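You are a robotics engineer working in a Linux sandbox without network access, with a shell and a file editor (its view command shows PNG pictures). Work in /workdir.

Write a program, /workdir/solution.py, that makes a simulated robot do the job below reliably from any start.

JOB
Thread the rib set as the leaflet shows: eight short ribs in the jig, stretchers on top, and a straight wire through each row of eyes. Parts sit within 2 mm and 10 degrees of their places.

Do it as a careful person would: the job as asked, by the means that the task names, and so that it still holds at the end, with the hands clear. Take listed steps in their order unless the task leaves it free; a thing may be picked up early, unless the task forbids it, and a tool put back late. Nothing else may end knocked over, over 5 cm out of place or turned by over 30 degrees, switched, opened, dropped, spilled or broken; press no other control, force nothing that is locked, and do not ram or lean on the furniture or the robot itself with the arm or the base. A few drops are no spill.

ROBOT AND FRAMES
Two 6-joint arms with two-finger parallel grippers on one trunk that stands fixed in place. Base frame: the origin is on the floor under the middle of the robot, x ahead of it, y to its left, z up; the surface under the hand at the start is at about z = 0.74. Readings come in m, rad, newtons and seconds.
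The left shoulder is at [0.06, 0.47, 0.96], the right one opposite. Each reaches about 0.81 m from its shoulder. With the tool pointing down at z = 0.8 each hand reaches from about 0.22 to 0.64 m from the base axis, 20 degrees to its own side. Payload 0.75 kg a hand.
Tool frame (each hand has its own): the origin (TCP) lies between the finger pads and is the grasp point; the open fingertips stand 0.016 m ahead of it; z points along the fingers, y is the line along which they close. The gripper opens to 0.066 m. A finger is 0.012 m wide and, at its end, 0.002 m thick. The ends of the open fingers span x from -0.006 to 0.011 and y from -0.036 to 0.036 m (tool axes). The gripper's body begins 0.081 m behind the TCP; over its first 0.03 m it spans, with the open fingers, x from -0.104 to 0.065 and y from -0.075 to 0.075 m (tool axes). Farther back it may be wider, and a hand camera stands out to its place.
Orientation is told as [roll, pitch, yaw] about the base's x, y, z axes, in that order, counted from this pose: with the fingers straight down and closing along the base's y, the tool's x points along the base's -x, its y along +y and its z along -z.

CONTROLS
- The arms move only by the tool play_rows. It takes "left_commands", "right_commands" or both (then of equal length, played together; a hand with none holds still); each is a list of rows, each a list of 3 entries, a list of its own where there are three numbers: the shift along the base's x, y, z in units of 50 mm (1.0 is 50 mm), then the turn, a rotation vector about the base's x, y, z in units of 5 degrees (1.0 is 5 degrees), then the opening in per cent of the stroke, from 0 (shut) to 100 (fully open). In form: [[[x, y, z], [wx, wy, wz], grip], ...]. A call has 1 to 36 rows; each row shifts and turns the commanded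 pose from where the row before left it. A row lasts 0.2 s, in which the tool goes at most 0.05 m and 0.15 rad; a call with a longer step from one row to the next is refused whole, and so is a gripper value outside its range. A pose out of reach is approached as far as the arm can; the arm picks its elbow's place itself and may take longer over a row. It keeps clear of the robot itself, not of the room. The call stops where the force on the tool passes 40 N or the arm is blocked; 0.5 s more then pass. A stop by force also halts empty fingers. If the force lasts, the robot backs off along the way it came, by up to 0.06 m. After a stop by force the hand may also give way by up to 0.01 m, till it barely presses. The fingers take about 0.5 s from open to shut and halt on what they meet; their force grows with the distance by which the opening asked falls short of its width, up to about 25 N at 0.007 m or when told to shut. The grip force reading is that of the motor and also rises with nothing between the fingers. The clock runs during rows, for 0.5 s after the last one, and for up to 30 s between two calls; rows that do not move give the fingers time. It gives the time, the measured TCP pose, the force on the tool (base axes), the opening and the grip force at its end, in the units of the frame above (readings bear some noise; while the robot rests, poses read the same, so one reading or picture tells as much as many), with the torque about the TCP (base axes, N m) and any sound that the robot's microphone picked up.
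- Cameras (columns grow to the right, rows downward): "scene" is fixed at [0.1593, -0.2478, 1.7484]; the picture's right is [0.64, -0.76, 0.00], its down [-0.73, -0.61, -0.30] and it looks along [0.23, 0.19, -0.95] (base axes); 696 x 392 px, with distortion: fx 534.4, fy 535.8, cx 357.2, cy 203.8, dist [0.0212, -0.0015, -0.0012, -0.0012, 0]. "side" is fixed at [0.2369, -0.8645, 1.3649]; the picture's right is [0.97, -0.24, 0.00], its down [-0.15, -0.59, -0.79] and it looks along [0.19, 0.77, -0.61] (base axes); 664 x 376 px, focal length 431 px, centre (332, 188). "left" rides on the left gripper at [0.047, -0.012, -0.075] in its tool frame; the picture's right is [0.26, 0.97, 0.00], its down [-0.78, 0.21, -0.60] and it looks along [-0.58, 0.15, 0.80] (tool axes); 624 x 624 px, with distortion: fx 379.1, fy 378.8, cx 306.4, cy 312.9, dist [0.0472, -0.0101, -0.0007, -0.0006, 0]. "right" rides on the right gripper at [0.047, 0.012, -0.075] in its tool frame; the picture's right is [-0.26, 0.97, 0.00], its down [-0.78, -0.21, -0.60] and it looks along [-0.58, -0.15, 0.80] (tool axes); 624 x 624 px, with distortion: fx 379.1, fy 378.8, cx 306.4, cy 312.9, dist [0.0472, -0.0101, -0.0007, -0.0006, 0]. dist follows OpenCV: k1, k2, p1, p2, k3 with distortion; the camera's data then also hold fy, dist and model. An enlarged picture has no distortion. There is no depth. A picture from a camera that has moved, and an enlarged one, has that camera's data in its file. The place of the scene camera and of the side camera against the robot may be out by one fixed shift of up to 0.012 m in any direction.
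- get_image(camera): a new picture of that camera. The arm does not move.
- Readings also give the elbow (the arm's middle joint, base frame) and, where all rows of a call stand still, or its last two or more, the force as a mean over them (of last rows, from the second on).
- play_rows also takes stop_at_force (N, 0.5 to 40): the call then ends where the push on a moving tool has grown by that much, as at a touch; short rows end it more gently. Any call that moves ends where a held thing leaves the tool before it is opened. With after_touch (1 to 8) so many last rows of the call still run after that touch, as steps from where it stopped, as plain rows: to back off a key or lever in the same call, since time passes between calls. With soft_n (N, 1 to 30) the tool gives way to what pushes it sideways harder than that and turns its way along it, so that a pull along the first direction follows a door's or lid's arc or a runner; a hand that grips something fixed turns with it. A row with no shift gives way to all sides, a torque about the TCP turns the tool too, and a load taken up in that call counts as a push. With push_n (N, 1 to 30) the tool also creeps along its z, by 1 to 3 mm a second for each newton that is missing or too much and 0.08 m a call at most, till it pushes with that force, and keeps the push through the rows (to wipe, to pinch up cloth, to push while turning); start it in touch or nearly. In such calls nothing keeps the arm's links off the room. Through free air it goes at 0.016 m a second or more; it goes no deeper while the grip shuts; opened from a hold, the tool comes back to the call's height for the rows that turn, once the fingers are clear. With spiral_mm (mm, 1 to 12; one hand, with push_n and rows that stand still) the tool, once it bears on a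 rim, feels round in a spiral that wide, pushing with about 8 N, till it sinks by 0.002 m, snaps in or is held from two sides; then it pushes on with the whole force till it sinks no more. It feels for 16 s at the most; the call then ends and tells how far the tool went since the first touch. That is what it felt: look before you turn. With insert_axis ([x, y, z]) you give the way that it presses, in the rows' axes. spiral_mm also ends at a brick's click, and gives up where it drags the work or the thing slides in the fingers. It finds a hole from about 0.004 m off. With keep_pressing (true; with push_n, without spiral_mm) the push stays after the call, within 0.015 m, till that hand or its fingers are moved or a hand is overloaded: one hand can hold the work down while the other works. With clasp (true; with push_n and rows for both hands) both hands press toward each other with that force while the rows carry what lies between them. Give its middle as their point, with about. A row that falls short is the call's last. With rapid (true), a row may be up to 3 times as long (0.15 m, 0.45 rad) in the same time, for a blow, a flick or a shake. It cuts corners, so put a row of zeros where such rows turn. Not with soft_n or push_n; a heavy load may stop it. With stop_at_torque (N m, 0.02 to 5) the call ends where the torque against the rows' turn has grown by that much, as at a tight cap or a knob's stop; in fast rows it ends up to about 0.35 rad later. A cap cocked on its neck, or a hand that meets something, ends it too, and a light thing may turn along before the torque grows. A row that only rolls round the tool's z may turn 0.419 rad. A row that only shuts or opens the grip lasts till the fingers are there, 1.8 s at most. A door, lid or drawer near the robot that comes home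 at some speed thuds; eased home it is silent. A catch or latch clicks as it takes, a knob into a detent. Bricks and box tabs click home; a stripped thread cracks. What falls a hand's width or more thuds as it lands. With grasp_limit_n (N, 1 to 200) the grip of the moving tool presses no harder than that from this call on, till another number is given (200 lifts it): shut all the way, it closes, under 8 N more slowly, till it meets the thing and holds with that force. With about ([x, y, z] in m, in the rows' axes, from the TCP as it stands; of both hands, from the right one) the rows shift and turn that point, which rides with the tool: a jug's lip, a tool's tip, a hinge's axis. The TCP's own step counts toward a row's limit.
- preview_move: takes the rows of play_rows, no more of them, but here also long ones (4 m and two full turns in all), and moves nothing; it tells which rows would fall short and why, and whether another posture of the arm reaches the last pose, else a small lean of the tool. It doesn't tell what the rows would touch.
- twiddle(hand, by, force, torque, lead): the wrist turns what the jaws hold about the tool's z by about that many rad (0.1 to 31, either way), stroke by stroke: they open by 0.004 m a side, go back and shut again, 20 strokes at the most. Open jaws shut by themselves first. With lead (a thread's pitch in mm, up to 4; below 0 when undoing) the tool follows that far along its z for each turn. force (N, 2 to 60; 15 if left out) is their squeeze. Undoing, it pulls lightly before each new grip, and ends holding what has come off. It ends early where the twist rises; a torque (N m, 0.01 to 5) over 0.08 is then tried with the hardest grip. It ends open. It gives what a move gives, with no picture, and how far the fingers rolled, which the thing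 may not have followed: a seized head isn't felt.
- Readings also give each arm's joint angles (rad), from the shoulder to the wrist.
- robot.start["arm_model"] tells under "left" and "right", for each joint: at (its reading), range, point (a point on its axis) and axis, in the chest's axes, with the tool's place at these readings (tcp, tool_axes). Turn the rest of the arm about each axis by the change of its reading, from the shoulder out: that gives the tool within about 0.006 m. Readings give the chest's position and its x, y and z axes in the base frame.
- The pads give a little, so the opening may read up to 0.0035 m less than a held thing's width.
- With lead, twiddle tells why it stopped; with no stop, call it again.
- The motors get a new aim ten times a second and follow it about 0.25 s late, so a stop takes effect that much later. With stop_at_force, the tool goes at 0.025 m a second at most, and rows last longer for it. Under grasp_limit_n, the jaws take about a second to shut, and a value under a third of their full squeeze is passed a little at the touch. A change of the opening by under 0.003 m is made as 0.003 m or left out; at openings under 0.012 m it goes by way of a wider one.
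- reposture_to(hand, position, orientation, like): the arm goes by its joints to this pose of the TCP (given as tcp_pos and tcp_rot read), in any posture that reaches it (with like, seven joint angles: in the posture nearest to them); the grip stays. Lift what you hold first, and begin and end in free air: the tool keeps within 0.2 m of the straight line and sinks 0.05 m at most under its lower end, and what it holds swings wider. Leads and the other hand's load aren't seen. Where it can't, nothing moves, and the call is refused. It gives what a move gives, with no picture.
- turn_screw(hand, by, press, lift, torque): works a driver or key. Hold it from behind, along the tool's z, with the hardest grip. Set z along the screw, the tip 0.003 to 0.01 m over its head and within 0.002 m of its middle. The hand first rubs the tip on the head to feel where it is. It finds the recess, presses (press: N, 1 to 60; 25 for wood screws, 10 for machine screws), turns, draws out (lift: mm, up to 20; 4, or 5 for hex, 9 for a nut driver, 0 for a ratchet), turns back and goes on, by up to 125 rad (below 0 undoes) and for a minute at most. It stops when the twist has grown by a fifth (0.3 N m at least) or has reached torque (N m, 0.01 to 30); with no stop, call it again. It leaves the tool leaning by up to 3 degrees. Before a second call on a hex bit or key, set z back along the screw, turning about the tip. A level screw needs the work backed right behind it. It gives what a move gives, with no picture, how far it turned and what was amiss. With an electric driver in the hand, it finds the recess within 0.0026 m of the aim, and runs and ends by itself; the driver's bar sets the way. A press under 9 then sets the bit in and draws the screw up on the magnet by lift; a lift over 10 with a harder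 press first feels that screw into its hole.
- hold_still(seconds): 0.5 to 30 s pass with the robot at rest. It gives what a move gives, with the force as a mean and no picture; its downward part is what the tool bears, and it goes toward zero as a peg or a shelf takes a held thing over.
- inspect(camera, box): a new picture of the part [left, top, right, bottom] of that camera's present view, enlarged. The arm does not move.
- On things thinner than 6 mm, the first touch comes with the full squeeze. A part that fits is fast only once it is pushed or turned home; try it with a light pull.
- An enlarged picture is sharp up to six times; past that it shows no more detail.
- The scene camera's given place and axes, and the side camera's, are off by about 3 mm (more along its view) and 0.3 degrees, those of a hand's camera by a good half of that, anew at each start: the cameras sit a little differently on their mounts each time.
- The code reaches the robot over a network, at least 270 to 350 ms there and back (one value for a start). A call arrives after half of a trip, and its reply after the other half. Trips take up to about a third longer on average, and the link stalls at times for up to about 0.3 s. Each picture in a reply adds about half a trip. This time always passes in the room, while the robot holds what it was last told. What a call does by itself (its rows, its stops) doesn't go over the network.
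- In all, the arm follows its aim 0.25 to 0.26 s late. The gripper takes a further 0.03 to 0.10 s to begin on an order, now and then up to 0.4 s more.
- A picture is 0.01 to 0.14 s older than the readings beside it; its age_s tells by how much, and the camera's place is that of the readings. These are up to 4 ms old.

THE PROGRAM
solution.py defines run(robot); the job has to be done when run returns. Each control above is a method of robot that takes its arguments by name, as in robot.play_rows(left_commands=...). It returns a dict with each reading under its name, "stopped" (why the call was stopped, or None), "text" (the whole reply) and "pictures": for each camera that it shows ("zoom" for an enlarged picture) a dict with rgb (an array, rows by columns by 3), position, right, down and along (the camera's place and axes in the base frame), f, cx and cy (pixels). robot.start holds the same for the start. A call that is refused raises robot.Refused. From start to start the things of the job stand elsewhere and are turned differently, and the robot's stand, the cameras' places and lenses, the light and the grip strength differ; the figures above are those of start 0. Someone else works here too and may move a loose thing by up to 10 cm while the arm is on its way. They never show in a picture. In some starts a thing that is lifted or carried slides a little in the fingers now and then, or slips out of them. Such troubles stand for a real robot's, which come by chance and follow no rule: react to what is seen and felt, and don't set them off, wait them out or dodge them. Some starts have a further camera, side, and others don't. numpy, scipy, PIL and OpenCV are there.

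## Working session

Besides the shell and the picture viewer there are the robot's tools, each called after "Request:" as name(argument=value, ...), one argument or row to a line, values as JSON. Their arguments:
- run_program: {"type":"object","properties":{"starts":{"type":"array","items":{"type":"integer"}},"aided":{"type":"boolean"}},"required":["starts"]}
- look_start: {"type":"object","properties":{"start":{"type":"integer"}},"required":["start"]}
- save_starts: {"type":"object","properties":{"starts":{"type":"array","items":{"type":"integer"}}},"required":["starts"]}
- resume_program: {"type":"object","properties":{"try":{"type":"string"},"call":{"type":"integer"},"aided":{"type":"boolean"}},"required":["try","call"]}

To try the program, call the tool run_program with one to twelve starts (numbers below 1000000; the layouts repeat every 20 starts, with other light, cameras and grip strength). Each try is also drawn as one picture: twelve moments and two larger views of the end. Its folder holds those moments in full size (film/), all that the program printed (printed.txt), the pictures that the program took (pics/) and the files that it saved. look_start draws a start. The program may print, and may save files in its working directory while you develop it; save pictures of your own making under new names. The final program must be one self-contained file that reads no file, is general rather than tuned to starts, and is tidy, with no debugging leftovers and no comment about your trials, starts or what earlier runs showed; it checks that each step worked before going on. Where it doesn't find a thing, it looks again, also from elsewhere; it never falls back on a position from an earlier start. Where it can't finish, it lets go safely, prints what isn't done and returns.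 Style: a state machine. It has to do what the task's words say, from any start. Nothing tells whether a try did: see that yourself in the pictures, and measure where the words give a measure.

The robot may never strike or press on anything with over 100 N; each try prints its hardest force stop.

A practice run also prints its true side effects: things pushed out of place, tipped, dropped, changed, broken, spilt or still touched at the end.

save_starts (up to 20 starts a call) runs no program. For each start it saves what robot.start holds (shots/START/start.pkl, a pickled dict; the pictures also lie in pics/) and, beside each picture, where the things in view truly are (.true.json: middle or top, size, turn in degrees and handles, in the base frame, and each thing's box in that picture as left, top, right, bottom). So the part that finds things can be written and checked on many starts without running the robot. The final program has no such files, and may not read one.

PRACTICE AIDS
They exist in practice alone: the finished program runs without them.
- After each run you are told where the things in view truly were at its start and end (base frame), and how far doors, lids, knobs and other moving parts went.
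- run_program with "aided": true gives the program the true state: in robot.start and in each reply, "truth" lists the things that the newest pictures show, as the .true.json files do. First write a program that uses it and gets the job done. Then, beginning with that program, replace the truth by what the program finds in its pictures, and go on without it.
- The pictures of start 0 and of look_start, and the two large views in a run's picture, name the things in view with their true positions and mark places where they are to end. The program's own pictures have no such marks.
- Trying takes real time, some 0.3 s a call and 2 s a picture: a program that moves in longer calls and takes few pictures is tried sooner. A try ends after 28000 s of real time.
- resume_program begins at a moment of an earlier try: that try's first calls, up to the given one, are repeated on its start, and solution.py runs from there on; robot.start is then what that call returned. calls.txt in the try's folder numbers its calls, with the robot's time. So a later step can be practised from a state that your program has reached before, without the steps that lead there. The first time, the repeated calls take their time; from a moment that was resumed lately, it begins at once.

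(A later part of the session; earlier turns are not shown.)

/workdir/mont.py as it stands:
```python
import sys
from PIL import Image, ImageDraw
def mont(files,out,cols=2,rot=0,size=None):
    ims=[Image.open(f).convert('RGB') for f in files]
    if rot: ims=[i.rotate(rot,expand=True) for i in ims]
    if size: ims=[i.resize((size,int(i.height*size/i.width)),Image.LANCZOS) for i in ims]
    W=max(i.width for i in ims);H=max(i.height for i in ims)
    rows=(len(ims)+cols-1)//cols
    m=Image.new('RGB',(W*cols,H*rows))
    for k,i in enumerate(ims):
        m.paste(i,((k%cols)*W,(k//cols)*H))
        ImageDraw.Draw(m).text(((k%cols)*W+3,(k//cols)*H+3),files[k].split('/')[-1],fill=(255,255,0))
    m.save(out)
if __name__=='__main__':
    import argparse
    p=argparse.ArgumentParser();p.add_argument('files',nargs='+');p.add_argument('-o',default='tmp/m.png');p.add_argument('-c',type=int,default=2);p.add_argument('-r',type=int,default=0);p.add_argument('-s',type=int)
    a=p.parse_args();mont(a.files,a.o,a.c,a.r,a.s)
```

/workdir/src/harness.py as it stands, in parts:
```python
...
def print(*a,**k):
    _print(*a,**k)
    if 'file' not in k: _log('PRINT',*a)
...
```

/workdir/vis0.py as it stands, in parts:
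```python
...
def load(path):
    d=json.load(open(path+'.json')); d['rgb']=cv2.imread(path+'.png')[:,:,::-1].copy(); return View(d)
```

Request:
run_program(
  starts=[3,0,2],
)

```text
start 3: the program ran to its end; ended at 56 s after 27 calls; force stops 0; side effects: none; picture: runs/005_start3/film.png
truly, at the start (base frame, m): threading jig middle [0.41, 0.035, 0.756], turned -90.0 degrees; short black rib middle [0.407, 0.379, 0.764], turned -90.0 degrees; short black rib middle [0.407, 0.355, 0.764], turned -90.0 degrees; short black rib middle [0.413, 0.331, 0.764], turned 90.0 degrees; short black rib middle [0.407, 0.307, 0.764], turned -90.0 degrees; short black rib middle [0.407, 0.283, 0.764], turned -90.0 degrees; short black rib middle [0.413, 0.259, 0.764], turned 90.0 degrees; short black rib middle [0.407, 0.235, 0.764], turned -90.0 degrees; short black rib middle [0.407, 0.211, 0.764], turned -90.0 degrees; straight wire middle [0.423, -0.251, 0.759], turned -114.0 degrees; straight wire middle [0.39, -0.237, 0.759], turned -114.0 degrees; long rib holder middle [0.41, 0.295, 0.754], turned -90.0 degrees; wire holder middle [0.407, -0.244, 0.75], turned -114.0 degrees
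truly, at the end (base frame, m): threading jig middle [0.41, 0.035, 0.756], turned -90.0 degrees; short black rib middle [0.407, 0.379, 0.764], turned -90.0 degrees; short black rib middle [0.407, 0.355, 0.764], turned -90.0 degrees; short black rib middle [0.413, 0.331, 0.764], turned 90.0 degrees; short black rib middle [0.407, 0.307, 0.764], turned -90.0 degrees; short black rib middle [0.406, 0.112, 0.765], turned -90.0 degrees; short black rib middle [0.413, 0.259, 0.764], turned 90.0 degrees; short black rib middle [0.407, 0.235, 0.764], turned -90.0 degrees; short black rib middle [0.407, 0.211, 0.764], turned -90.0 degrees; straight wire middle [0.423, -0.251, 0.759], turned -114.0 degrees; straight wire middle [0.39, -0.237, 0.759], turned -114.0 degrees; long rib holder middle [0.41, 0.295, 0.754], turned -90.0 degrees; red cloth middle [0.743, 0.445, 0.761], its own corners [[0.693, 0.551, 0.755], [0.747, 0.482, 0.741], [0.676, 0.296, 0.741], [0.781, 0.497, 0.741]], 27% lying open; wire holder middle [0.407, -0.244, 0.75], turned -114.0 degrees; rib set leaflet middle [0.714, 0.033, 0.873], turned -83.0 degrees; red rosette middle [0.435, -0.775, 0.76], turned -90.0 degrees
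the rib holder is not where it was
calls 27 time 55.2 real 83

start 0: the program ran to its end; ended at 195 s after 108 calls; force stops 0; side effects: set short rib5 is still touched; picture: runs/005_start0/film.png
truly, at the start (base frame, m): threading jig middle [0.41, -0.115, 0.756], turned -90.0 degrees; short black rib middle [0.407, 0.229, 0.764], turned -90.0 degrees; short black rib middle [0.407, 0.205, 0.764], turned -90.0 degrees; short black rib middle [0.413, 0.181, 0.764], turned 90.0 degrees; short black rib middle [0.407, 0.157, 0.764], turned -90.0 degrees; short black rib middle [0.407, 0.133, 0.764], turned -90.0 degrees; short black rib middle [0.413, 0.109, 0.764], turned 90.0 degrees; short black rib middle [0.407, 0.085, 0.764], turned -90.0 degrees; short black rib middle [0.407, 0.061, 0.764], turned -90.0 degrees; straight wire middle [0.401, -0.405, 0.759], turned -110.0 degrees; straight wire middle [0.367, -0.392, 0.759], turned -110.0 degrees; long rib holder middle [0.41, 0.145, 0.754], turned -90.0 degrees; wire holder middle [0.384, -0.399, 0.75], turned -110.0 degrees
truly, at the end (base frame, m): threading jig middle [0.41, -0.115, 0.756], turned -90.0 degrees; short black rib middle [0.406, -0.082, 0.765], turned -90.0 degrees; short black rib middle [0.407, 0.205, 0.764], turned -90.0 degrees; short black rib middle [0.413, 0.181, 0.764], turned 90.0 degrees; short black rib middle [0.407, -0.038, 0.765], turned -90.0 degrees; short black rib middle [0.407, -0.06, 0.765], turned -90.0 degrees; short black rib middle [0.371, 0.003, 0.851], turned 0.0 degrees; short black rib middle [0.407, 0.085, 0.764], turned -90.0 degrees; short black rib middle [0.407, 0.061, 0.764], turned -90.0 degrees; straight wire middle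 [0.401, -0.405, 0.759], turned -110.0 degrees; straight wire middle [0.367, -0.392, 0.759], turned -110.0 degrees; long rib holder middle [0.41, 0.145, 0.754], turned -90.0 degrees; wire holder middle [0.384, -0.399, 0.75], turned -110.0 degrees; rib set leaflet middle [0.742, -0.116, 0.873], turned -81.0 degrees; red cloth middle [0.743, 0.295, 0.761], its own corners [[0.693, 0.401, 0.755], [0.747, 0.332, 0.741], [0.676, 0.146, 0.741], [0.781, 0.347, 0.741]], 27% lying open
the rib is not where it was
calls 108 time 194.8 real 297

start 2: the program ran to its end; ended at 368 s after 217 calls; force stops 0; side effects: none; picture: runs/005_start2/film.png
truly, at the start (base frame, m): threading jig middle [0.51, 0.035, 0.756], turned -90.0 degrees; short black rib middle [0.506, 0.379, 0.764], turned -90.0 degrees; short black rib middle [0.506, 0.355, 0.764], turned -90.0 degrees; short black rib middle [0.513, 0.331, 0.764], turned 90.0 degrees; short black rib middle [0.506, 0.307, 0.764], turned -90.0 degrees; short black rib middle [0.506, 0.283, 0.764], turned -90.0 degrees; short black rib middle [0.513, 0.259, 0.764], turned 90.0 degrees; short black rib middle [0.507, 0.235, 0.764], turned -90.0 degrees; short black rib middle [0.507, 0.211, 0.764], turned -90.0 degrees; straight wire middle [0.566, -0.255, 0.759], turned -72.0 degrees; straight wire middle [0.532, -0.267, 0.759], turned -72.0 degrees; long rib holder middle [0.51, 0.295, 0.754], turned -90.0 degrees; wire holder middle [0.549, -0.261, 0.75], turned -72.0 degrees
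truly, at the end (base frame, m): threading jig middle [0.51, 0.037, 0.756], turned -90.0 degrees; short black rib middle [0.506, 0.071, 0.765], turned -90.0 degrees; short black rib middle [0.506, 0.048, 0.765], turned -90.0 degrees; short black rib middle [0.507, 0.114, 0.765], turned -90.0 degrees; short black rib middle [0.506, 0.004, 0.765], turned -90.0 degrees; short black rib middle [0.506, 0.026, 0.765], turned -90.0 degrees; short black rib middle [0.506, 0.092, 0.765], turned -90.0 degrees; short black rib middle [0.506, -0.04, 0.765], turned -90.0 degrees; short black rib middle [0.506, -0.018, 0.765], turned -90.0 degrees; straight wire middle [0.566, -0.255, 0.759], turned -72.0 degrees; straight wire middle [0.532, -0.267, 0.759], turned -72.0 degrees; wire holder middle [0.549, -0.261, 0.75], turned -72.0 degrees; long rib holder middle [0.51, 0.295, 0.754], turned -90.0 degrees; rib set leaflet middle [0.848, -0.068, 0.873], turned -93.0 degrees; red rosette middle [0.535, -0.775, 0.76], turned -90.0 degrees
the left arm has no straight way to its goal
calls 217 time 366.6 real 589
```

```bash
ls /workdir/runs
```

```text
002_start0
003_start0
004_start3
005_start0
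005_start2
005_start3
```

View /workdir/runs/005_start2/film.png

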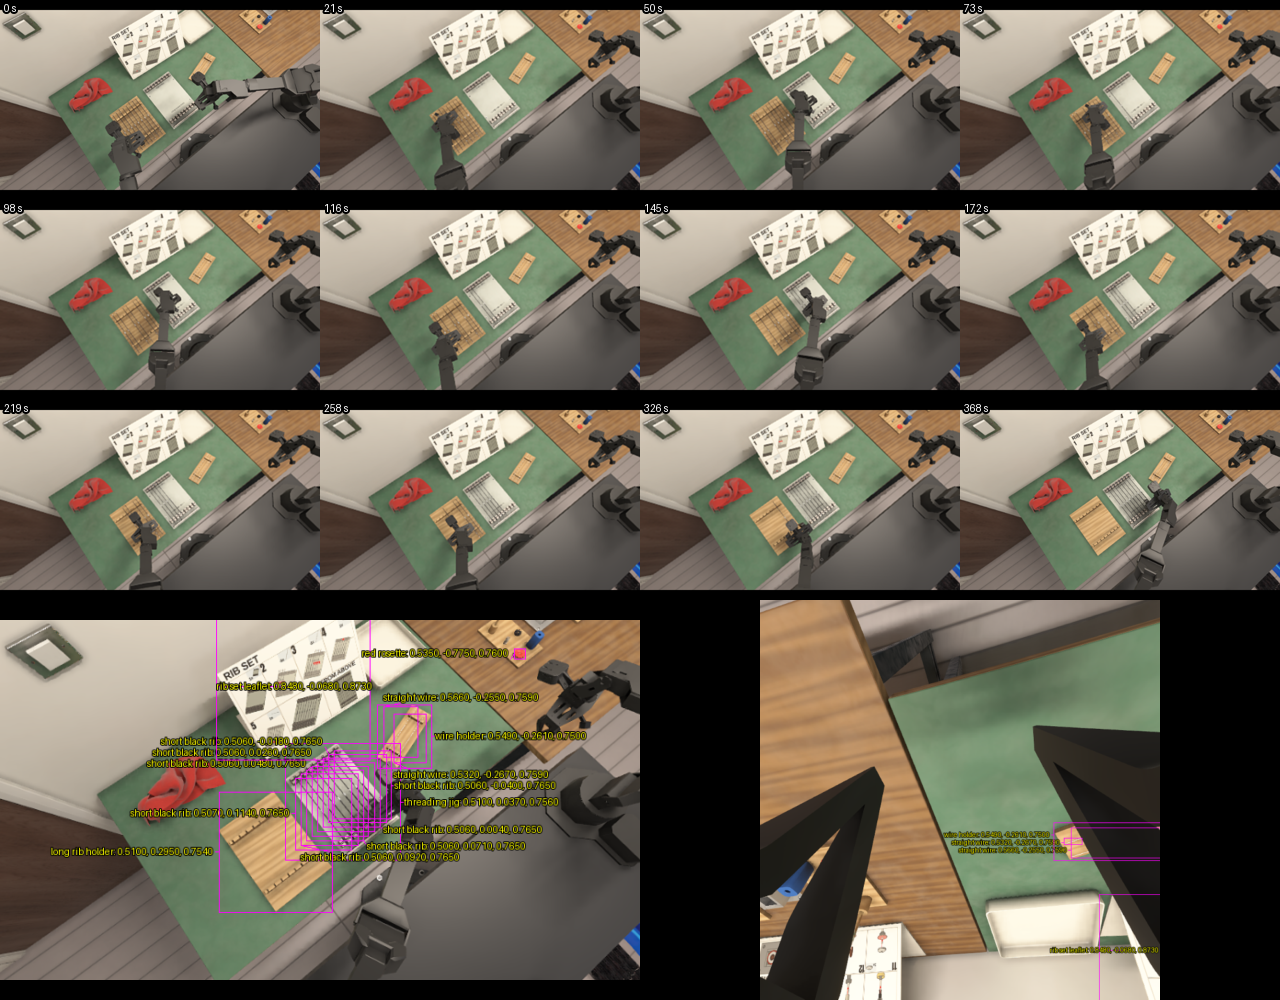

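```bash
cd /workdir/runs; cat 005_start3/log.txt | cut -c1-200; ls 005_start3 005_start3/pics
```

```text
   0    0.0 STATE calibrate slot None [] real 0
   0    0.0   fit 4 n 109 share 0.85 weak 0.69 [2.04 0.42 -0.61 |-1.6 -0.0 1.0] sd [0.04 0.04 0.13 |1.9 1.7 1.1]
   0    0.0   fit 4 n 109 share 0.85 weak 0.69 [0.06 -0.63 0.15 |-1.1 -0.1 -1.5] sd [0.05 0.04 0.14 |2.0 1.7 1.2]
   0    0.0 STATE survey slot None [] real 0
   0    0.0   fit 98 n 48 share 0.32 weak 0.31 [-0.72 8.57 -6.19 |4.6 14.6 26.9] sd [25.27 5.12 12.14 |19.4 36.2 17.5]
   0    0.0   sight jig FAILED
   0    0.0   fit 53 n 181 share 0.93 weak 0.86 [-5.31 9.13 0.40 |20.9 7.3 5.6] sd [0.08 0.13 0.25 |4.9 1.9 1.1]
   0    0.0   sight rib holder ok
   0    0.0   fit 11 n 0 share 0.00 weak 0.00 [0.00 0.00 0.00 |0.0 0.0 0.0] sd 
   0    0.0   sight wire holder FAILED
   0    0.0   fit 98 n 389 share 0.89 weak 0.77 [-6.51 18.33 -0.02 |17.0 -25.3 50.5] sd [0.08 0.08 0.23 |2.5 1.6 0.6]
   0    0.0   sight jig ok
   0    0.0   fit 53 n 58 share 0.96 weak 0.77 [-9.40 2.32 -0.02 |-0.0 0.2 15.2] sd [0.49 0.54 1.29 |3.9 3.4 2.8]
   0    0.0   sight rib holder ok
   0    0.0   fit 11 n 108 share 0.80 weak 0.73 [-1.57 2.78 0.66 |-1.4 1.3 -14.3] sd [0.29 0.33 0.54 |3.0 2.4 2.4]
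   0    0.0   sight wire holder ok
   1    6.1   rows r 16 w 66.0 ff 0.1 F [0.9, 0.7, 1.4] 
   1    6.1   move r at [ 290. -470.  958.] miss [0.10 -0.20 2.30 |-2.0 5.0 2.0] q [-0.   -0.36  2.29  0.    1.22 -0.  ]
   2   10.6   rows l 18 w 66.0 ff 0.0 F [-3.2, 0.6, 1.1] 
   2   10.6   move l at [409. 408. 871.] miss [0.28 -0.21 1.18 |6.0 8.3 -0.4] q [-0.19  0.19  2.    0.02  0.98  1.37]
   3   10.6   fit 53 n 242 share 0.90 weak 0.70 [0.32 -2.01 -1.62 |1.8 0.4 -0.7] sd [0.10 0.08 0.17 |1.7 2.2 0.7]
   3   10.6   sight rib holder ok
   3   10.6   standout [-80   0   0] 0.42
   3   10.6   standout [-15   0   6] 0.26
   3   10.6   standout [15  0  6] 0.09
   3   10.6   standout [-80   0   0] 0.39
   3   10.6   standout [-15   0   6] 0.21
   3   10.6   standout [15  0  6] 0.06
   3   10.6   standout [-80   0   0] 0.59
   3   10.6   standout [-15   0   6] 0.18
   3   10.6   standout [15  0  6] 0.61
   3   10.6   standout [-80   0   0] 0.66
   3   10.6   standout [-15   0   6] 0.25
   3   10.6   standout [15  0  6] 0.09
   3   10.6   standout [-80   0   0] 0.76
   3   10.6   standout [-15   0   6] 0.34
   3   10.6   standout [15  0  6] 0.21
   3   10.6   standout [-80   0   0] 0.79
   3   10.6   standout [-15   0   6] 0.09
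   3   10.6   standout [15  0  6] 0.68
   3   10.6   standout [-80   0   0] 0.95
   3   10.6   standout [-15   0   6] 0.38
   3   10.6   standout [15  0  6] 0.06
   3   10.6   standout [-80   0   0] 0.77
   3   10.6   standout [-15   0   6] 0.27
   3   10.6   standout [15  0  6] 0.03
   3   10.6 STATE choose slot None [] real 15
   3   10.6 STATE take_rib slot 0 [('l', np.float64(-66.0), np.float64(0.0))] real 15
   4   15.9   rows l 18 w 66.0 ff 0.1 F [-0.8, 1.2, 1.1] 
   4   15.9   move l at [345. 284. 827.] miss [-0.55 -0.25 0.68 |2.3 -12.8 1.3] q [-0.59  0.24  2.11  0.02  0.79 -0.6 ]
   5   15.9   fit 53 n 258 share 0.82 weak 0.48 [-0.70 0.02 -0.40 |-0.4 -2.8 -1.1] sd [0.04 0.07 0.12 |1.1 0.8 0.4]
   5   15.9   sight rib holder ok
   5   15.9   fit RIB n 130 share 0.80 weak 0.74 [0.41 0.02 -0.02 |8.2 0.4 -1.0] sd [0.52 0.06 0.38 |9.6 3.0 0.6]
   5   15.9   part rib [-114.59  -11.86   20.72  135.41  -12.12   20.63] roll 0.5
   6   17.9   rows l 1 w 15.4 ff 0.0 F [-2.6, 2.2, 0.6] 
   7   20.8   rows l 10 w 15.4 ff 0.1 F [0.1, -0.4, 1.5] 
   7   20.8   move l at [344. 285. 772.] miss [0.35 1.21 -0.21 |-7.4 3.4 -4.3] q [-0.59  0.39  2.13  0.03  0.65 -0.61]
   8   22.2   rows l 2 w 15.4 ff 0.0 F [0.8, -1.1, -1.1] 
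   8   22.2   move l at [344. 284. 772.] miss [-0.15 0.51 -0.13 |-1.4 1.3 -1.4] q [-0.59  0.39  2.13  0.03  0.64 -0.61]
   9   22.2   fit 53 n 205 share 0.87 weak 0.53 [0.70 -0.71 0.35 |0.0 -4.9 0.8] sd [0.04 0.09 0.08 |1.8 0.7 0.5]
   9   22.2   sight rib holder ok
   9   22.2   fit RIB n 156 share 0.71 weak 0.46 [-0.69 1.01 -0.14 |20.8 1.9 -0.0] sd [0.11 0.05 0.32 |6.6 2.4 0.5]
   9   22.2   part rib [-115.28  -10.85   20.81  134.72  -11.11   20.26] roll 1.7
  10   24.3   rows l 2 w 15.4 ff 0.1 F [-1.3, 2.4, 1.6] 
  10   24.3   move l at [344. 283. 771.] miss [-0.47 -1.13 0.26 |0.5 -0.2 3.2] q [-0.6   0.39  2.12  0.06  0.65 -0.64]
  11   25.5   rows l 2 w 15.4 ff 0.0 F [2.5, -2.3, -2.9] 
  11   25.5   move l at [344. 284. 773.] miss [-0.06 -0.07 -0.99 |5.5 -6.0 -1.0] q [-0.6   0.39  2.13  0.06  0.65 -0.64]
  12   26.9   rows l 1 w 1.9 ff 23.6 F [2.8, -3.5, 0.5] 
  13   28.6   rows l 4 w 1.9 ff 23.9 F [0.3, 0.1, -3.6] 
  13   28.6   move l at [344. 284. 784.] miss [0.20 -0.32 0.49 |0.0 1.8 6.1] q [-0.6   0.35  2.13  0.05  0.68 -0.63]
  13   28.6 STATE lay_rib slot 0 [('l', np.float64(-66.0), np.float64(0.0))] real 39
  14   32.3   rows l 14 w 1.9 ff 24.3 F [0.2, -0.1, 1.5] 
  14   32.3   move l at [345. 111. 798.] miss [-0.92 -0.54 -2.70 |8.4 -5.6 -2.7] q [-0.91  0.59  1.62  0.02  0.93 -0.92]
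  15   32.3   fit RIB n 63 share 0.80 weak 0.57 [-0.32 -0.04 -0.19 |26.8 2.3 -2.8] sd [0.14 0.23 1.14 |9.4 9.6 2.2]
  15   32.3   fit 98 n 165 share 0.89 weak 0.84 [0.51 1.04 1.51 |-5.2 -1.1 -0.8] sd [0.11 0.11 0.49 |1.7 3.6 0.9]
  15   32.3   sight jig ok
  15   32.3   load in jig [-114.89   75.17   45.03  135.11   75.3    45.82] roll 1.2
  16   34.7   rows l 4 w 1.9 ff 24.3 F [0.7, -1.2, 0.9] 
  16   34.7   move l at [344. 114. 786.] miss [1.02 0.23 0.89 |-5.0 -3.9 6.0] q [-0.9   0.6   1.65  0.01  0.88 -0.9 ]
  17   36.0   rows l 2 w 1.9 ff 24.4 F [-1.7, 2.1, -1.6] 
  17   36.0   move l at [343. 114. 786.] miss [1.42 0.43 1.08 |-5.0 0.1 5.9] q [-0.9   0.6   1.65  0.01  0.88 -0.9 ]
  18   37.3   rows l 2 w 1.9 ff 24.1 F [-1.0, 0.2, -1.3] 
  18   37.3   move l at [344. 113. 787.] miss [0.11 0.13 0.60 |-0.1 3.0 -1.1] q [-0.9   0.6   1.64 -0.    0.88 -0.9 ]
  19   38.6   rows l 2 w 1.9 ff 23.6 F [1.9, -2.2, -0.4] 
  19   38.6   move l at [344. 114. 787.] miss [0.11 0.23 0.40 |-0.1 3.0 -1.1] q [-0.9   0.6   1.64 -0.    0.88 -0.9 ]
  20   41.1   rows l 8 w 1.9 ff 24.1 F [-0.5, 0.8, 2.1] 
  20   41.1   move l at [344. 114. 773.] miss [0.48 0.67 0.95 |-5.4 -0.1 0.5] q [-0.9   0.63  1.65  0.01  0.85 -0.9 ]
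  21   41.1   fit RIB n 63 share 0.70 weak 0.55 [-0.11 -0.33 -0.45 |15.6 4.1 -5.1] sd [0.13 0.21 1.12 |9.1 9.6 2.0]
  21   41.1   fit 98 n 171 share 0.89 weak 0.86 [-0.16 0.42 -0.44 |-1.5 -0.6 -0.1] sd [0.10 0.09 0.42 |1.5 3.2 0.7]
  21   41.1   sight jig ok
  21   41.1   load in jig [-115.45   77.62   20.68  134.55   76.25   19.74] roll 1.2
  22   43.0   rows l 1 w 13.9 ff 0.1 F [0.8, 0.1, 0.6] 
  23   44.7   rows l 4 w 13.9 ff 0.1 F [-0.1, -0.4, -2.8] 
  23   44.7   move l at [343. 114. 785.] miss [0.53 1.04 3.28 |-7.0 1.0 4.0] q [-0.9   0.61  1.64  0.01  0.88 -0.9 ]
  23   44.7 STATE check_rib slot 0 [('l', np.float64(-66.0), np.float64(0.0))] real 68
  24   46.8   rows l 6 w 65.9 ff 0.0 F [0.4, 0.6, -2.3] 
  24   46.8   move l at [335. 114. 841.] miss [-0.06 0.35 2.64 |-1.7 -1.3 2.3] q [-0.92  0.49  1.62  0.02  1.04 -0.93]
  25   46.8   fit 98 n 390 share 0.85 weak 0.74 [-0.85 0.68 -2.03 |3.7 4.8 -1.5] sd [0.04 0.04 0.11 |1.1 0.6 0.3]
  25   46.8   sight jig ok
  25   46.8   fit RIB n 112 share 0.80 weak 0.07 [0.07 0.14 -0.11 |39.6 2.0 -0.3] sd [0.82 0.08 0.92 |11.3 9.9 0.9]
  25   46.8   part rib [-114.93   77.17   21.57  135.07   77.11   21.07] roll 2.3
  25   46.8 STATE choose slot 0 [('l', np.float64(-66.0), np.float64(0.0))] real 72
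  25   46.8 STATE take_rib slot 1 [('l', np.float64(-67.0), np.float64(-10.0))] real 72
  26   55.2   rows l 32 w 65.9 ff 0.0 F [3.1, -1.6, -0.9] 
  26   55.2   move l at [468. 331. 826.] miss [1.18 0.06 -0.56 |-1.6 -3.1 1.7] q [-0.36  0.39  1.87  0.1   0.73  2.71]
  27   55.2   fit 53 n 177 share 0.82 weak 0.08 [-1.10 1.05 -1.41 |4.7 10.0 2.2] sd [0.37 0.10 0.30 |1.1 1.2 0.6]
  27   55.2   sight rib holder FAILED
  27   55.2 PRINT the rib holder is not where it was
005_start3:
calls.pkl
calls.txt
film
film.png
log.txt
o0000_l.jpg
o0000_r.jpg
o0003_l.jpg
o0005_l.jpg
o0009_l.jpg
o0015_l.jpg
o0021_l.jpg
o0025_l.jpg
o0027_l.jpg
pics
printed.txt
solution.py

005_start3/pics:
000_left.json
000_left.png
000_right.json
000_right.png
000_scene.json
000_scene.png
000_side.json
000_side.png
004_left.json
004_left.png
007_left.json
007_left.png
012_left.json
012_left.png
019_left.json
019_left.png
027_left.json
027_left.png
032_left.json
032_left.png
035_left.json
035_left.png
```

```bash
cd /workdir/runs; python3 ../mont.py 005_start3/o0009_l.jpg 005_start3/o0021_l.jpg 005_start3/o0025_l.jpg 005_start3/o0027_l.jpg -c 2 -o /workdir/tmp/m.png; grep -v standout 005_start0/log.txt | tail -75 | cut -c1-180
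```

```text
  78  129.4   rows l 4 w 19.8 ff 0.0 F [0.4, 0.3, -3.3] 
  78  129.4   move l at [374.  92. 882.] miss [0.07 -0.44 0.00 |4.0 -3.0 -0.1] q [-0.81  0.46  1.54 -0.21  1.   -2.27]
  78  129.4 STATE lay_rib slot 2 [('r', np.float64(-65.0), np.float64(25.0))] real 191
  79  133.9   rows l 18 w 19.8 ff 0.1 F [3.5, -0.3, 0.0] 
  79  133.9   move l at [291. 469. 962.] miss [-0.80 -0.60 -1.80 |-0.0 -11.0 -2.0] q [-0.   -0.37  2.28  0.    1.22 -0.  ]
  80  138.9   rows r 21 w 1.8 ff 25.1 F [0.9, 0.9, 0.9] 
  80  138.9   move r at [345. -81. 795.] miss [-0.49 -0.18 -0.21 |-2.0 -3.2 7.0] q [ 1.1   0.58  1.73 -0.64  0.71  1.58]
  81  138.9   fit RIB n 76 share 0.64 weak 0.25 [0.48 -0.24 -0.49 |-4.1 4.2 3.6] sd [0.37 0.25 0.87 |7.5 8.9 2.7]
  81  138.9   fit 98 n 155 share 0.88 weak 0.73 [0.12 -0.57 0.34 |-1.7 -1.2 -2.4] sd [0.08 0.10 0.34 |1.5 2.7 0.8]
  81  138.9   sight jig ok
  81  138.9   load in jig [-114.26   32.71   43.51  135.74   32.76   43.19] roll 0.1
  82  141.2   rows r 4 w 1.8 ff 24.9 F [-0.5, -1.7, 1.3] 
  82  141.2   move r at [344. -81. 786.] miss [0.24 -0.38 0.08 |-1.1 6.9 -4.4] q [ 1.1   0.6   1.73 -0.64  0.7   1.59]
  83  142.4   rows r 2 w 1.8 ff 25.1 F [-0.9, -3.3, 0.6] 
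  83  142.4   move r at [344. -82. 785.] miss [0.63 -0.89 0.66 |4.2 2.9 -1.8] q [ 1.1   0.6   1.73 -0.65  0.7   1.6 ]
  84  143.7   rows r 2 w 1.8 ff 25.1 F [1.3, 1.9, -3.4] 
  84  143.7   move r at [344. -80. 786.] miss [0.12 0.72 -0.19 |-2.2 0.9 -2.7] q [ 1.1   0.6   1.73 -0.65  0.7   1.6 ]
  85  144.9   rows r 2 w 1.8 ff 24.8 F [1.0, 0.9, -0.4] 
  85  144.9   move r at [343. -81. 786.] miss [0.92 0.21 -0.14 |-1.3 0.9 -0.9] q [ 1.1   0.6   1.74 -0.65  0.7   1.61]
  86  146.1   rows r 2 w 1.8 ff 25.0 F [-1.2, -1.9, -0.1] 
  86  146.1   move r at [344. -81. 786.] miss [0.29 -0.18 -0.28 |2.7 -0.1 -0.9] q [ 1.1   0.6   1.73 -0.65  0.7   1.6 ]
  87  148.6   rows r 8 w 1.8 ff 24.7 F [-1.0, -1.0, 1.7] 
  87  148.6   move r at [345. -82. 773.] miss [-1.09 -0.61 0.12 |-1.5 2.0 0.4] q [ 1.1   0.63  1.73 -0.67  0.67  1.63]
  88  148.6   fit RIB n 75 share 0.51 weak 0.26 [0.79 -0.35 -1.87 |-15.9 1.1 3.8] sd [0.36 0.24 0.93 |7.6 9.1 2.5]
  88  148.6   fit 98 n 332 share 0.84 weak 0.69 [-0.10 0.30 -0.02 |0.5 2.9 1.1] sd [0.05 0.07 0.21 |0.8 1.7 0.5]
  88  148.6   sight jig ok
  88  148.6   load in jig [-113.17   31.46   19.62  136.83   32.32   19.25] roll -0.8
  89  150.5   rows r 1 w 13.8 ff 0.1 F [-1.4, -3.1, 0.6] 
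  90  152.1   rows r 4 w 13.8 ff 0.0 F [0.3, 1.0, -2.4] 
  90  152.1   move r at [345. -82. 787.] miss [-0.34 0.80 -0.28 |-3.8 -2.0 -3.6] q [ 1.1   0.6   1.74 -0.65  0.7   1.6 ]
  90  152.1 STATE check_rib slot 2 [('r', np.float64(-65.0), np.float64(25.0))] real 236
  91  154.1   rows r 6 w 66.0 ff 0.1 F [0.9, -1.1, -2.3] 
  91  154.1   move r at [333. -81. 842.] miss [0.99 -0.04 0.28 |4.5 1.5 0.9] q [ 1.13  0.48  1.73 -0.57  0.82  1.51]
  92  154.1   fit 98 n 283 share 0.78 weak 0.69 [0.23 -0.05 -0.79 |0.4 -2.9 1.3] sd [0.07 0.04 0.10 |1.1 0.6 0.4]
  92  154.1   sight jig ok
  92  154.1   fit RIB n 91 share 0.91 weak 0.78 [0.04 -0.31 -0.08 |-40.5 0.6 0.6] sd [0.97 0.08 0.80 |11.9 9.9 1.1]
  92  154.1   part rib [-114.96   32.63   21.44  135.04   32.77   21.28] roll -2.3
  92  154.1 STATE choose slot 2 [('r', np.float64(-65.0), np.float64(25.0))] real 240
  92  154.1 STATE take_rib slot 3 [('l', np.float64(76.0), np.float64(-15.0)), ('r', np.float64(-65.0), np.float64(25.0))] real 240
  93  158.7   rows r 15 w 66.0 ff 0.1 F [0.1, 1.1, -1.1] 
  93  158.7   move r at [ 290. -471.  961.] miss [0.30 -0.80 -0.90 |-4.0 -5.0 4.0] q [-0.01 -0.37  2.29  0.    1.22 -0.  ]
  94  165.9   rows l 32 w 66.0 ff 0.1 F [-3.3, 3.2, 1.2] 
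  94  165.9   move l at [325. 115. 822.] miss [-0.08 -2.17 1.85 |7.4 -6.4 3.2] q [-1.04  0.46  1.79  0.32  0.82  1.89]
  95  165.9   fit 53 n 170 share 0.80 weak 0.56 [0.35 0.28 0.60 |0.9 -3.1 -1.1] sd [0.08 0.12 0.36 |2.5 1.5 0.8]
  95  165.9   sight rib holder ok
  95  165.9   fit RIB n 91 share 0.92 weak 0.90 [0.07 0.07 0.04 |-17.0 -0.2 -0.1] sd [0.47 0.07 0.39 |34.8 3.0 1.0]
  95  165.9   part rib [ 114.93  -36.08   20.73 -135.07  -36.05   20.77] roll -1.0
  96  167.8   rows l 1 w 14.7 ff 0.1 F [-2.3, 4.2, 0.4] 
  97  170.4   rows l 9 w 14.7 ff 0.1 F [-2.2, 3.4, 0.9] 
  97  170.4   move l at [338. 113. 771.] miss [-0.64 -0.18 0.22 |-3.3 -2.2 -1.6] q [-1.01  0.59  1.76  0.37  0.72  1.85]
  98  170.4   fit 53 n 74 share 0.91 weak 0.58 [-0.33 -0.38 -0.19 |-0.0 -1.2 0.1] sd [0.15 0.21 0.45 |2.7 1.7 1.8]
  98  170.4   sight rib holder ok
  98  170.4   fit RIB n 125 share 0.93 weak 0.92 [0.12 0.15 -0.12 |42.4 0.4 -0.6] sd [1.41 0.05 0.39 |25.1 3.0 0.6]
  98  170.4   part rib [ 114.81  -36.29   20.66 -135.19  -36.12   20.59] roll 1.5
  99  172.3   rows l 2 w 14.7 ff 0.0 F [1.7, -3.9, -1.9] 
  99  172.3   move l at [339. 112. 771.] miss [0.73 1.24 -0.37 |-0.2 1.9 -1.1] q [-1.01  0.58  1.79  0.37  0.67  1.85]
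 100  173.6   rows l 2 w 14.7 ff 0.0 F [2.6, -4.4, -2.7] 
 100  173.6   move l at [339. 112. 771.] miss [0.73 1.14 -0.37 |-0.2 1.9 -1.1] q [-1.01  0.58  1.79  0.37  0.67  1.85]
 101  174.8   rows l 2 w 14.7 ff 0.2 F [2.2, -4.3, -2.7] 
 101  174.8   move l at [339. 112. 771.] miss [0.63 0.94 -0.39 |-0.2 1.9 -1.1] q [-1.01  0.58  1.79  0.37  0.67  1.85]
 102  176.0   rows l 2 w 14.7 ff 0.0 F [2.5, -4.0, -2.6] 
 102  176.0   move l at [338. 113. 771.] miss [-0.33 -0.07 -0.65 |-0.2 -0.1 -1.1] q [-1.01  0.58  1.79  0.37  0.67  1.85]
 103  177.2   rows l 1 w 1.8 ff 24.9 F [1.5, -3.6, 1.1] 
 104  178.9   rows l 4 w 1.6 ff 25.3 F [0.4, 0.7, -2.4] 
 104  178.9   move l at [338. 113. 784.] miss [0.03 0.10 -0.51 |-3.3 -3.0 5.0] q [-1.    0.55  1.79  0.34  0.69  1.89]
 104  178.9 STATE pass_rib slot 3 [('l', np.float64(76.0), np.float64(-15.0)), ('r', np.float64(-65.0), np.float64(25.0))] real 272
 105  186.9   rows l 36 w 13.3 ff 25.3 F [10.3, -1.9, -1.9] 
 106  190.4   rows l 13 w 1.6 ff 25.4 F [4.0, -4.3, -2.6] 
 106  190.4   move l at [372.  84. 843.] miss [-0.12 0.75 0.10 |-1.1 1.1 5.5] q [-0.82  0.54  1.55 -0.22  0.91 -2.26]
 107  194.8   rows r 18 w 66.0 ff 0.1 F [-2.5, -4.1, 0.5] 
 107  194.8   move r at [370. -83. 889.] miss [0.84 -0.20 0.53 |-0.7 2.3 -0.1] q [ 0.79  0.39  1.68  0.38  0.8  -0.99]
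 108  194.8   fit 98 n 196 share 0.87 weak 0.79 [0.29 -0.30 -0.23 |-1.7 0.9 0.1] sd [0.12 0.10 0.21 |1.8 1.0 0.9]
 108  194.8   sight jig ok
 108  194.8   fit RIB n 116 share 0.41 weak 0.04 [-1.34 -2.37 2.07 |30.1 3.8 33.2] sd [1.11 0.20 0.82 |17.0 12.4 3.1]
 108  194.8 PRINT the rib is not where it was
```

View /workdir/tmp/m.png

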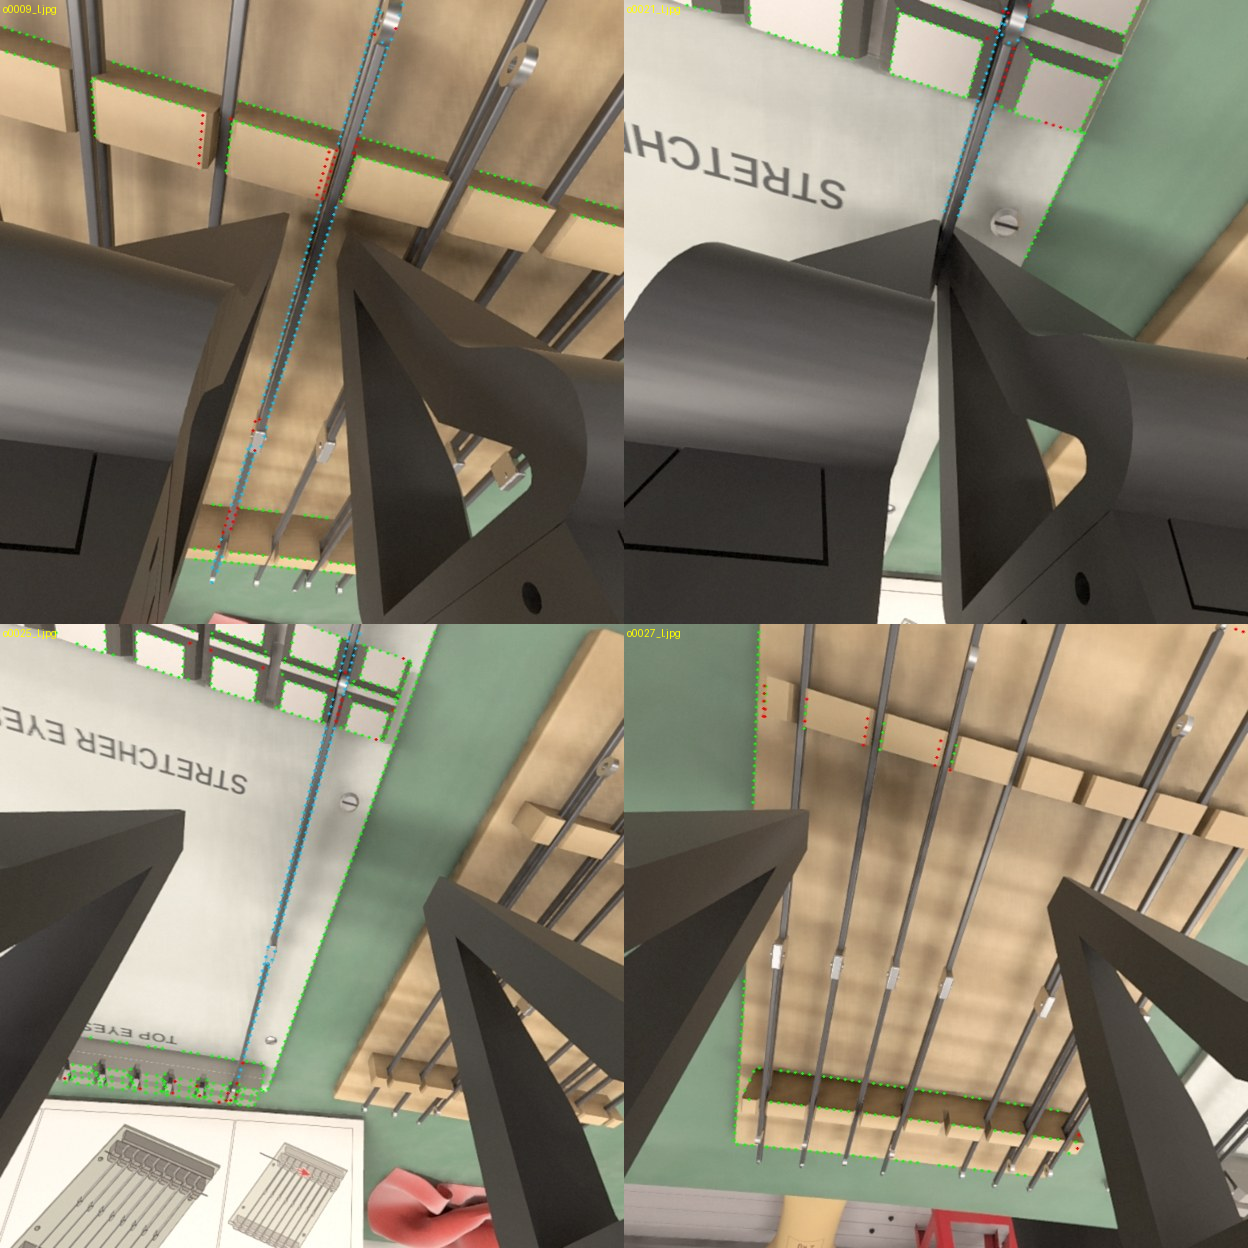

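```bash
cd /workdir/runs; ls 005_start0 005_start0/film; python3 ../mont.py 005_start0/o0108_r.jpg 005_start0/o0098_l.jpg $(ls 005_start0/o007*_r.jpg) -c 2 -o /workdir/tmp/m.png; grep -v standout 005_start0/log.txt | grep -n -A32 "STATE pass_rib slot 2" | cut -c1-180; python3 - <<'E'
import pickle
s,c=pickle.load(open('/workdir/runs/005_start0/calls.pkl','rb'))
print(c[104][2]['text']); print(c[105][2]['text'])
E
```

```text
005_start0:
calls.pkl
calls.txt
film
film.png
log.txt
o0000_l.jpg
o0000_r.jpg
o0003_l.jpg
o0005_l.jpg
o0012_l.jpg
o0018_l.jpg
o0026_l.jpg
o0030_l.jpg
o0032_l.jpg
o0038_l.jpg
o0046_l.jpg
o0054_l.jpg
o0058_l.jpg
o0060_l.jpg
o0063_l.jpg
o0070_r.jpg
o0073_r.jpg
o0081_r.jpg
o0088_r.jpg
o0092_r.jpg
o0095_l.jpg
o0098_l.jpg
o0108_r.jpg
pics
printed.txt
solution.py

005_start0/film:
00_0s.png
01_21s.png
02_35s.png
03_52s.png
04_63s.png
05_82s.png
06_93s.png
07_113s.png
08_127s.png
09_149s.png
10_168s.png
11_195s.png
177:  67  108.2 STATE pass_rib slot 2 [('l', np.float64(76.0), np.float64(-15.0)), ('r', np.float64(-65.0), np.float64(25.0))] real 156
178-  68  113.2   rows l 21 w 1.6 ff 24.9 F [4.2, -4.3, -1.7] 
179-  68  113.2   move l at [374.  83. 842.] miss [0.45 -0.65 0.00 |-0.6 3.6 0.0] q [-0.82  0.55  1.55 -0.23  0.91 -2.26]
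180-  69  117.6   rows r 18 w 66.0 ff 0.1 F [-2.4, -2.4, 0.2] 
181-  69  117.6   move r at [372. -84. 886.] miss [2.40 -0.78 2.20 |-0.1 2.0 2.9] q [ 0.78  0.4   1.67  0.4   0.8  -1.01]
182-  70  117.6   fit 98 n 202 share 0.87 weak 0.76 [1.47 -1.68 1.89 |-6.8 -2.1 -4.0] sd [0.14 0.10 0.26 |2.5 1.2 1.0]
183-  70  117.6   sight jig ok
184-  70  117.6   fit RIB n 109 share 0.73 weak 0.24 [1.47 0.54 -1.62 |-21.0 -10.5 -2.7] sd [0.94 0.11 0.89 |11.1 11.0 1.3]
185-  70  117.6   part rib [-38.18   6.01  92.95 -37.51 256.    94.68] roll -1.2
186-  71  119.7   rows r 1 w 15.4 ff 0.0 F [-2.0, -1.9, 0.5] 
187-  72  122.1   rows r 8 w 15.4 ff 0.1 F [-2.4, -3.3, 0.5] 
188-  72  122.1   move r at [371. -61. 843.] miss [0.23 0.23 -0.23 |4.9 3.8 -0.5] q [ 0.82  0.51  1.66  0.41  0.67 -1.01]
189-  73  122.1   fit 98 n 193 share 0.90 weak 0.85 [-0.04 -0.28 -0.22 |-3.2 0.5 -0.3] sd [0.15 0.25 0.38 |1.9 1.3 1.2]
190-  73  122.1   sight jig ok
191-  73  122.1   fit RIB n 134 share 0.66 weak 0.29 [-0.20 0.01 0.65 |-46.3 -0.4 0.7] sd [0.30 0.12 0.56 |8.3 4.6 1.1]
192-  73  122.1   part rib [-38.12   5.81  93.55 -37.62 255.8   95.37] roll -3.8
193-  74  124.0   rows r 2 w 15.4 ff 0.1 F [4.0, 3.9, -2.3] 
194-  74  124.0   move r at [370. -62. 841.] miss [2.21 0.97 1.84 |-4.6 7.4 2.8] q [ 0.84  0.5   1.69  0.38  0.63 -1.  ]
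195-  75  125.3   rows r 2 w 15.4 ff 0.0 F [0.4, -0.6, -2.1] 
196-  75  125.3   move r at [371. -60. 843.] miss [-0.49 -0.46 0.54 |1.0 2.4 2.3] q [ 0.84  0.49  1.68  0.38  0.62 -0.99]
197-  76  126.6   rows r 1 w 1.8 ff 25.2 F [0.8, 0.6, -0.7] 
198-  77  127.8   rows l 1 w 19.8 ff 0.1 F [1.6, -1.3, -0.7] 
199-  78  129.4   rows l 4 w 19.8 ff 0.0 F [0.4, 0.3, -3.3] 
200-  78  129.4   move l at [374.  92. 882.] miss [0.07 -0.44 0.00 |4.0 -3.0 -0.1] q [-0.81  0.46  1.54 -0.21  1.   -2.27]
201-  78  129.4 STATE lay_rib slot 2 [('r', np.float64(-65.0), np.float64(25.0))] real 191
202-  79  133.9   rows l 18 w 19.8 ff 0.1 F [3.5, -0.3, 0.0] 
203-  79  133.9   move l at [291. 469. 962.] miss [-0.80 -0.60 -1.80 |-0.0 -11.0 -2.0] q [-0.   -0.37  2.28  0.    1.22 -0.  ]
204-  80  138.9   rows r 21 w 1.8 ff 25.1 F [0.9, 0.9, 0.9] 
205-  80  138.9   move r at [345. -81. 795.] miss [-0.49 -0.18 -0.21 |-2.0 -3.2 7.0] q [ 1.1   0.58  1.73 -0.64  0.71  1.58]
206-  81  138.9   fit RIB n 76 share 0.64 weak 0.25 [0.48 -0.24 -0.49 |-4.1 4.2 3.6] sd [0.37 0.25 0.87 |7.5 8.9 2.7]
207-  81  138.9   fit 98 n 155 share 0.88 weak 0.73 [0.12 -0.57 0.34 |-1.7 -1.2 -2.4] sd [0.08 0.10 0.34 |1.5 2.7 0.8]
208-  81  138.9   sight jig ok
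209-  81  138.9   load in jig [-114.26   32.71   43.51  135.74   32.76   43.19] roll 0.1
time: 186.9
left_tcp_pos: [0.3748, 0.101, 0.8348]
left_tcp_rot: [0.022, 0.216, 0.285]
left_contact_force: [10.3, -1.9, -1.9]
left_wrist_torque: [0.05, -0.22, -1.02]
left_gripper_width: 0.0133
left_finger_force: 25.3
left_joint angles: [0.791, 0.682, 0.0, 1.321, 0.188, 1.267, 1.005]
left_elbow: [0.2251, 0.3032, 1.1551]
right_tcp_pos: [0.2916, -0.4711, 0.9635]
right_tcp_rot: [0.003, -0.014, -0.003]
right_contact_force: [1.6, -0.2, -0.3]
right_wrist_torque: [-0.01, 0.03, -0.04]
right_gripper_width: 0.066
right_finger_force: 0.1
right_joint angles: [-0.009, -0.375, 0.0, 2.278, 0.003, 1.225, -0.007]
right_elbow: [0.005, -0.47, 1.2612]
left joints allow a turn about the tool's z of: [4.014, -1.92]
chest position: [-0.0001, 0.0, 0.96]
chest axes: [[1.0, 0.0, 0.0], [0.0, 1.0, 0.0], [0.0, 0.0, 1.0]]
time: 190.4
left_tcp_pos: [0.3722, 0.0838, 0.8433]
left_tcp_rot: [0.025, 0.232, 1.565]
left_contact_force: [4.0, -4.3, -2.6]
left_wrist_torque: [-0.02, -0.01, -0.04]
left_gripper_width: 0.0016
left_finger_force: 25.4
left_joint angles: [0.82, 0.539, 0.0, 1.552, 0.225, 0.909, 2.257]
left_elbow: [0.1999, 0.32, 1.1871]
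right_tcp_pos: [0.2916, -0.4711, 0.9636]
right_tcp_rot: [0.003, -0.014, -0.003]
right_contact_force: [-0.6, 0.0, -0.6]
right_wrist_torque: [-0.02, 0.0, -0.01]
right_gripper_width: 0.066
right_finger_force: 0.1
right_joint angles: [-0.009, -0.377, 0.0, 2.278, 0.003, 1.225, -0.007]
right_elbow: [0.005, -0.47, 1.2612]
left joints allow a turn about the tool's z of: [5.236, -0.698]
chest position: [-0.0001, 0.0, 0.96]
chest axes: [[1.0, 0.0, 0.0], [0.0, 1.0, 0.0], [0.0, 0.0, 1.0]]
```

View /workdir/tmp/m.png

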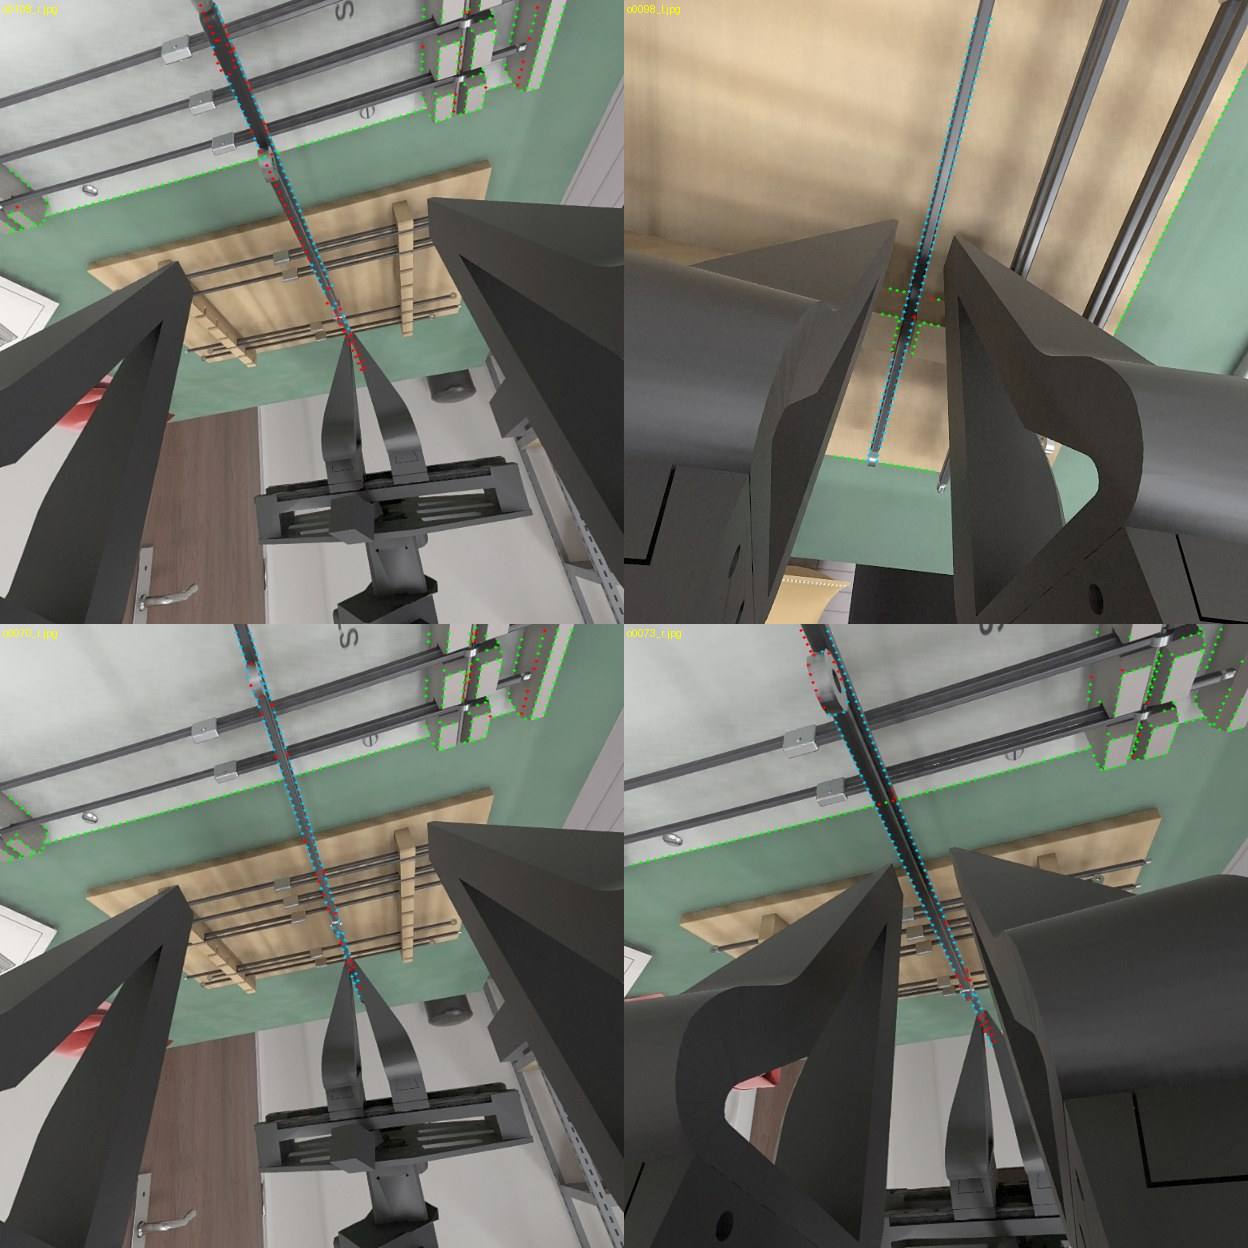

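```bash
cd /workdir; python3 mont.py start0/pics/000_side.png runs/005_start0/film/11_195s.png runs/005_start0/film/06_93s.png runs/005_start0/film/07_113s.png -c 2 -o /workdir/tmp/m.png; cat runs/005_start0/calls.txt | tail -8 | cut -c1-200
```

```text
101 174.8 s play_rows
102 176.0 s play_rows
103 177.2 s play_rows
104 178.9 s play_rows
105 186.9 s play_rows
106 190.4 s play_rows
107 194.8 s play_rows
108 195.1 s get_image
```

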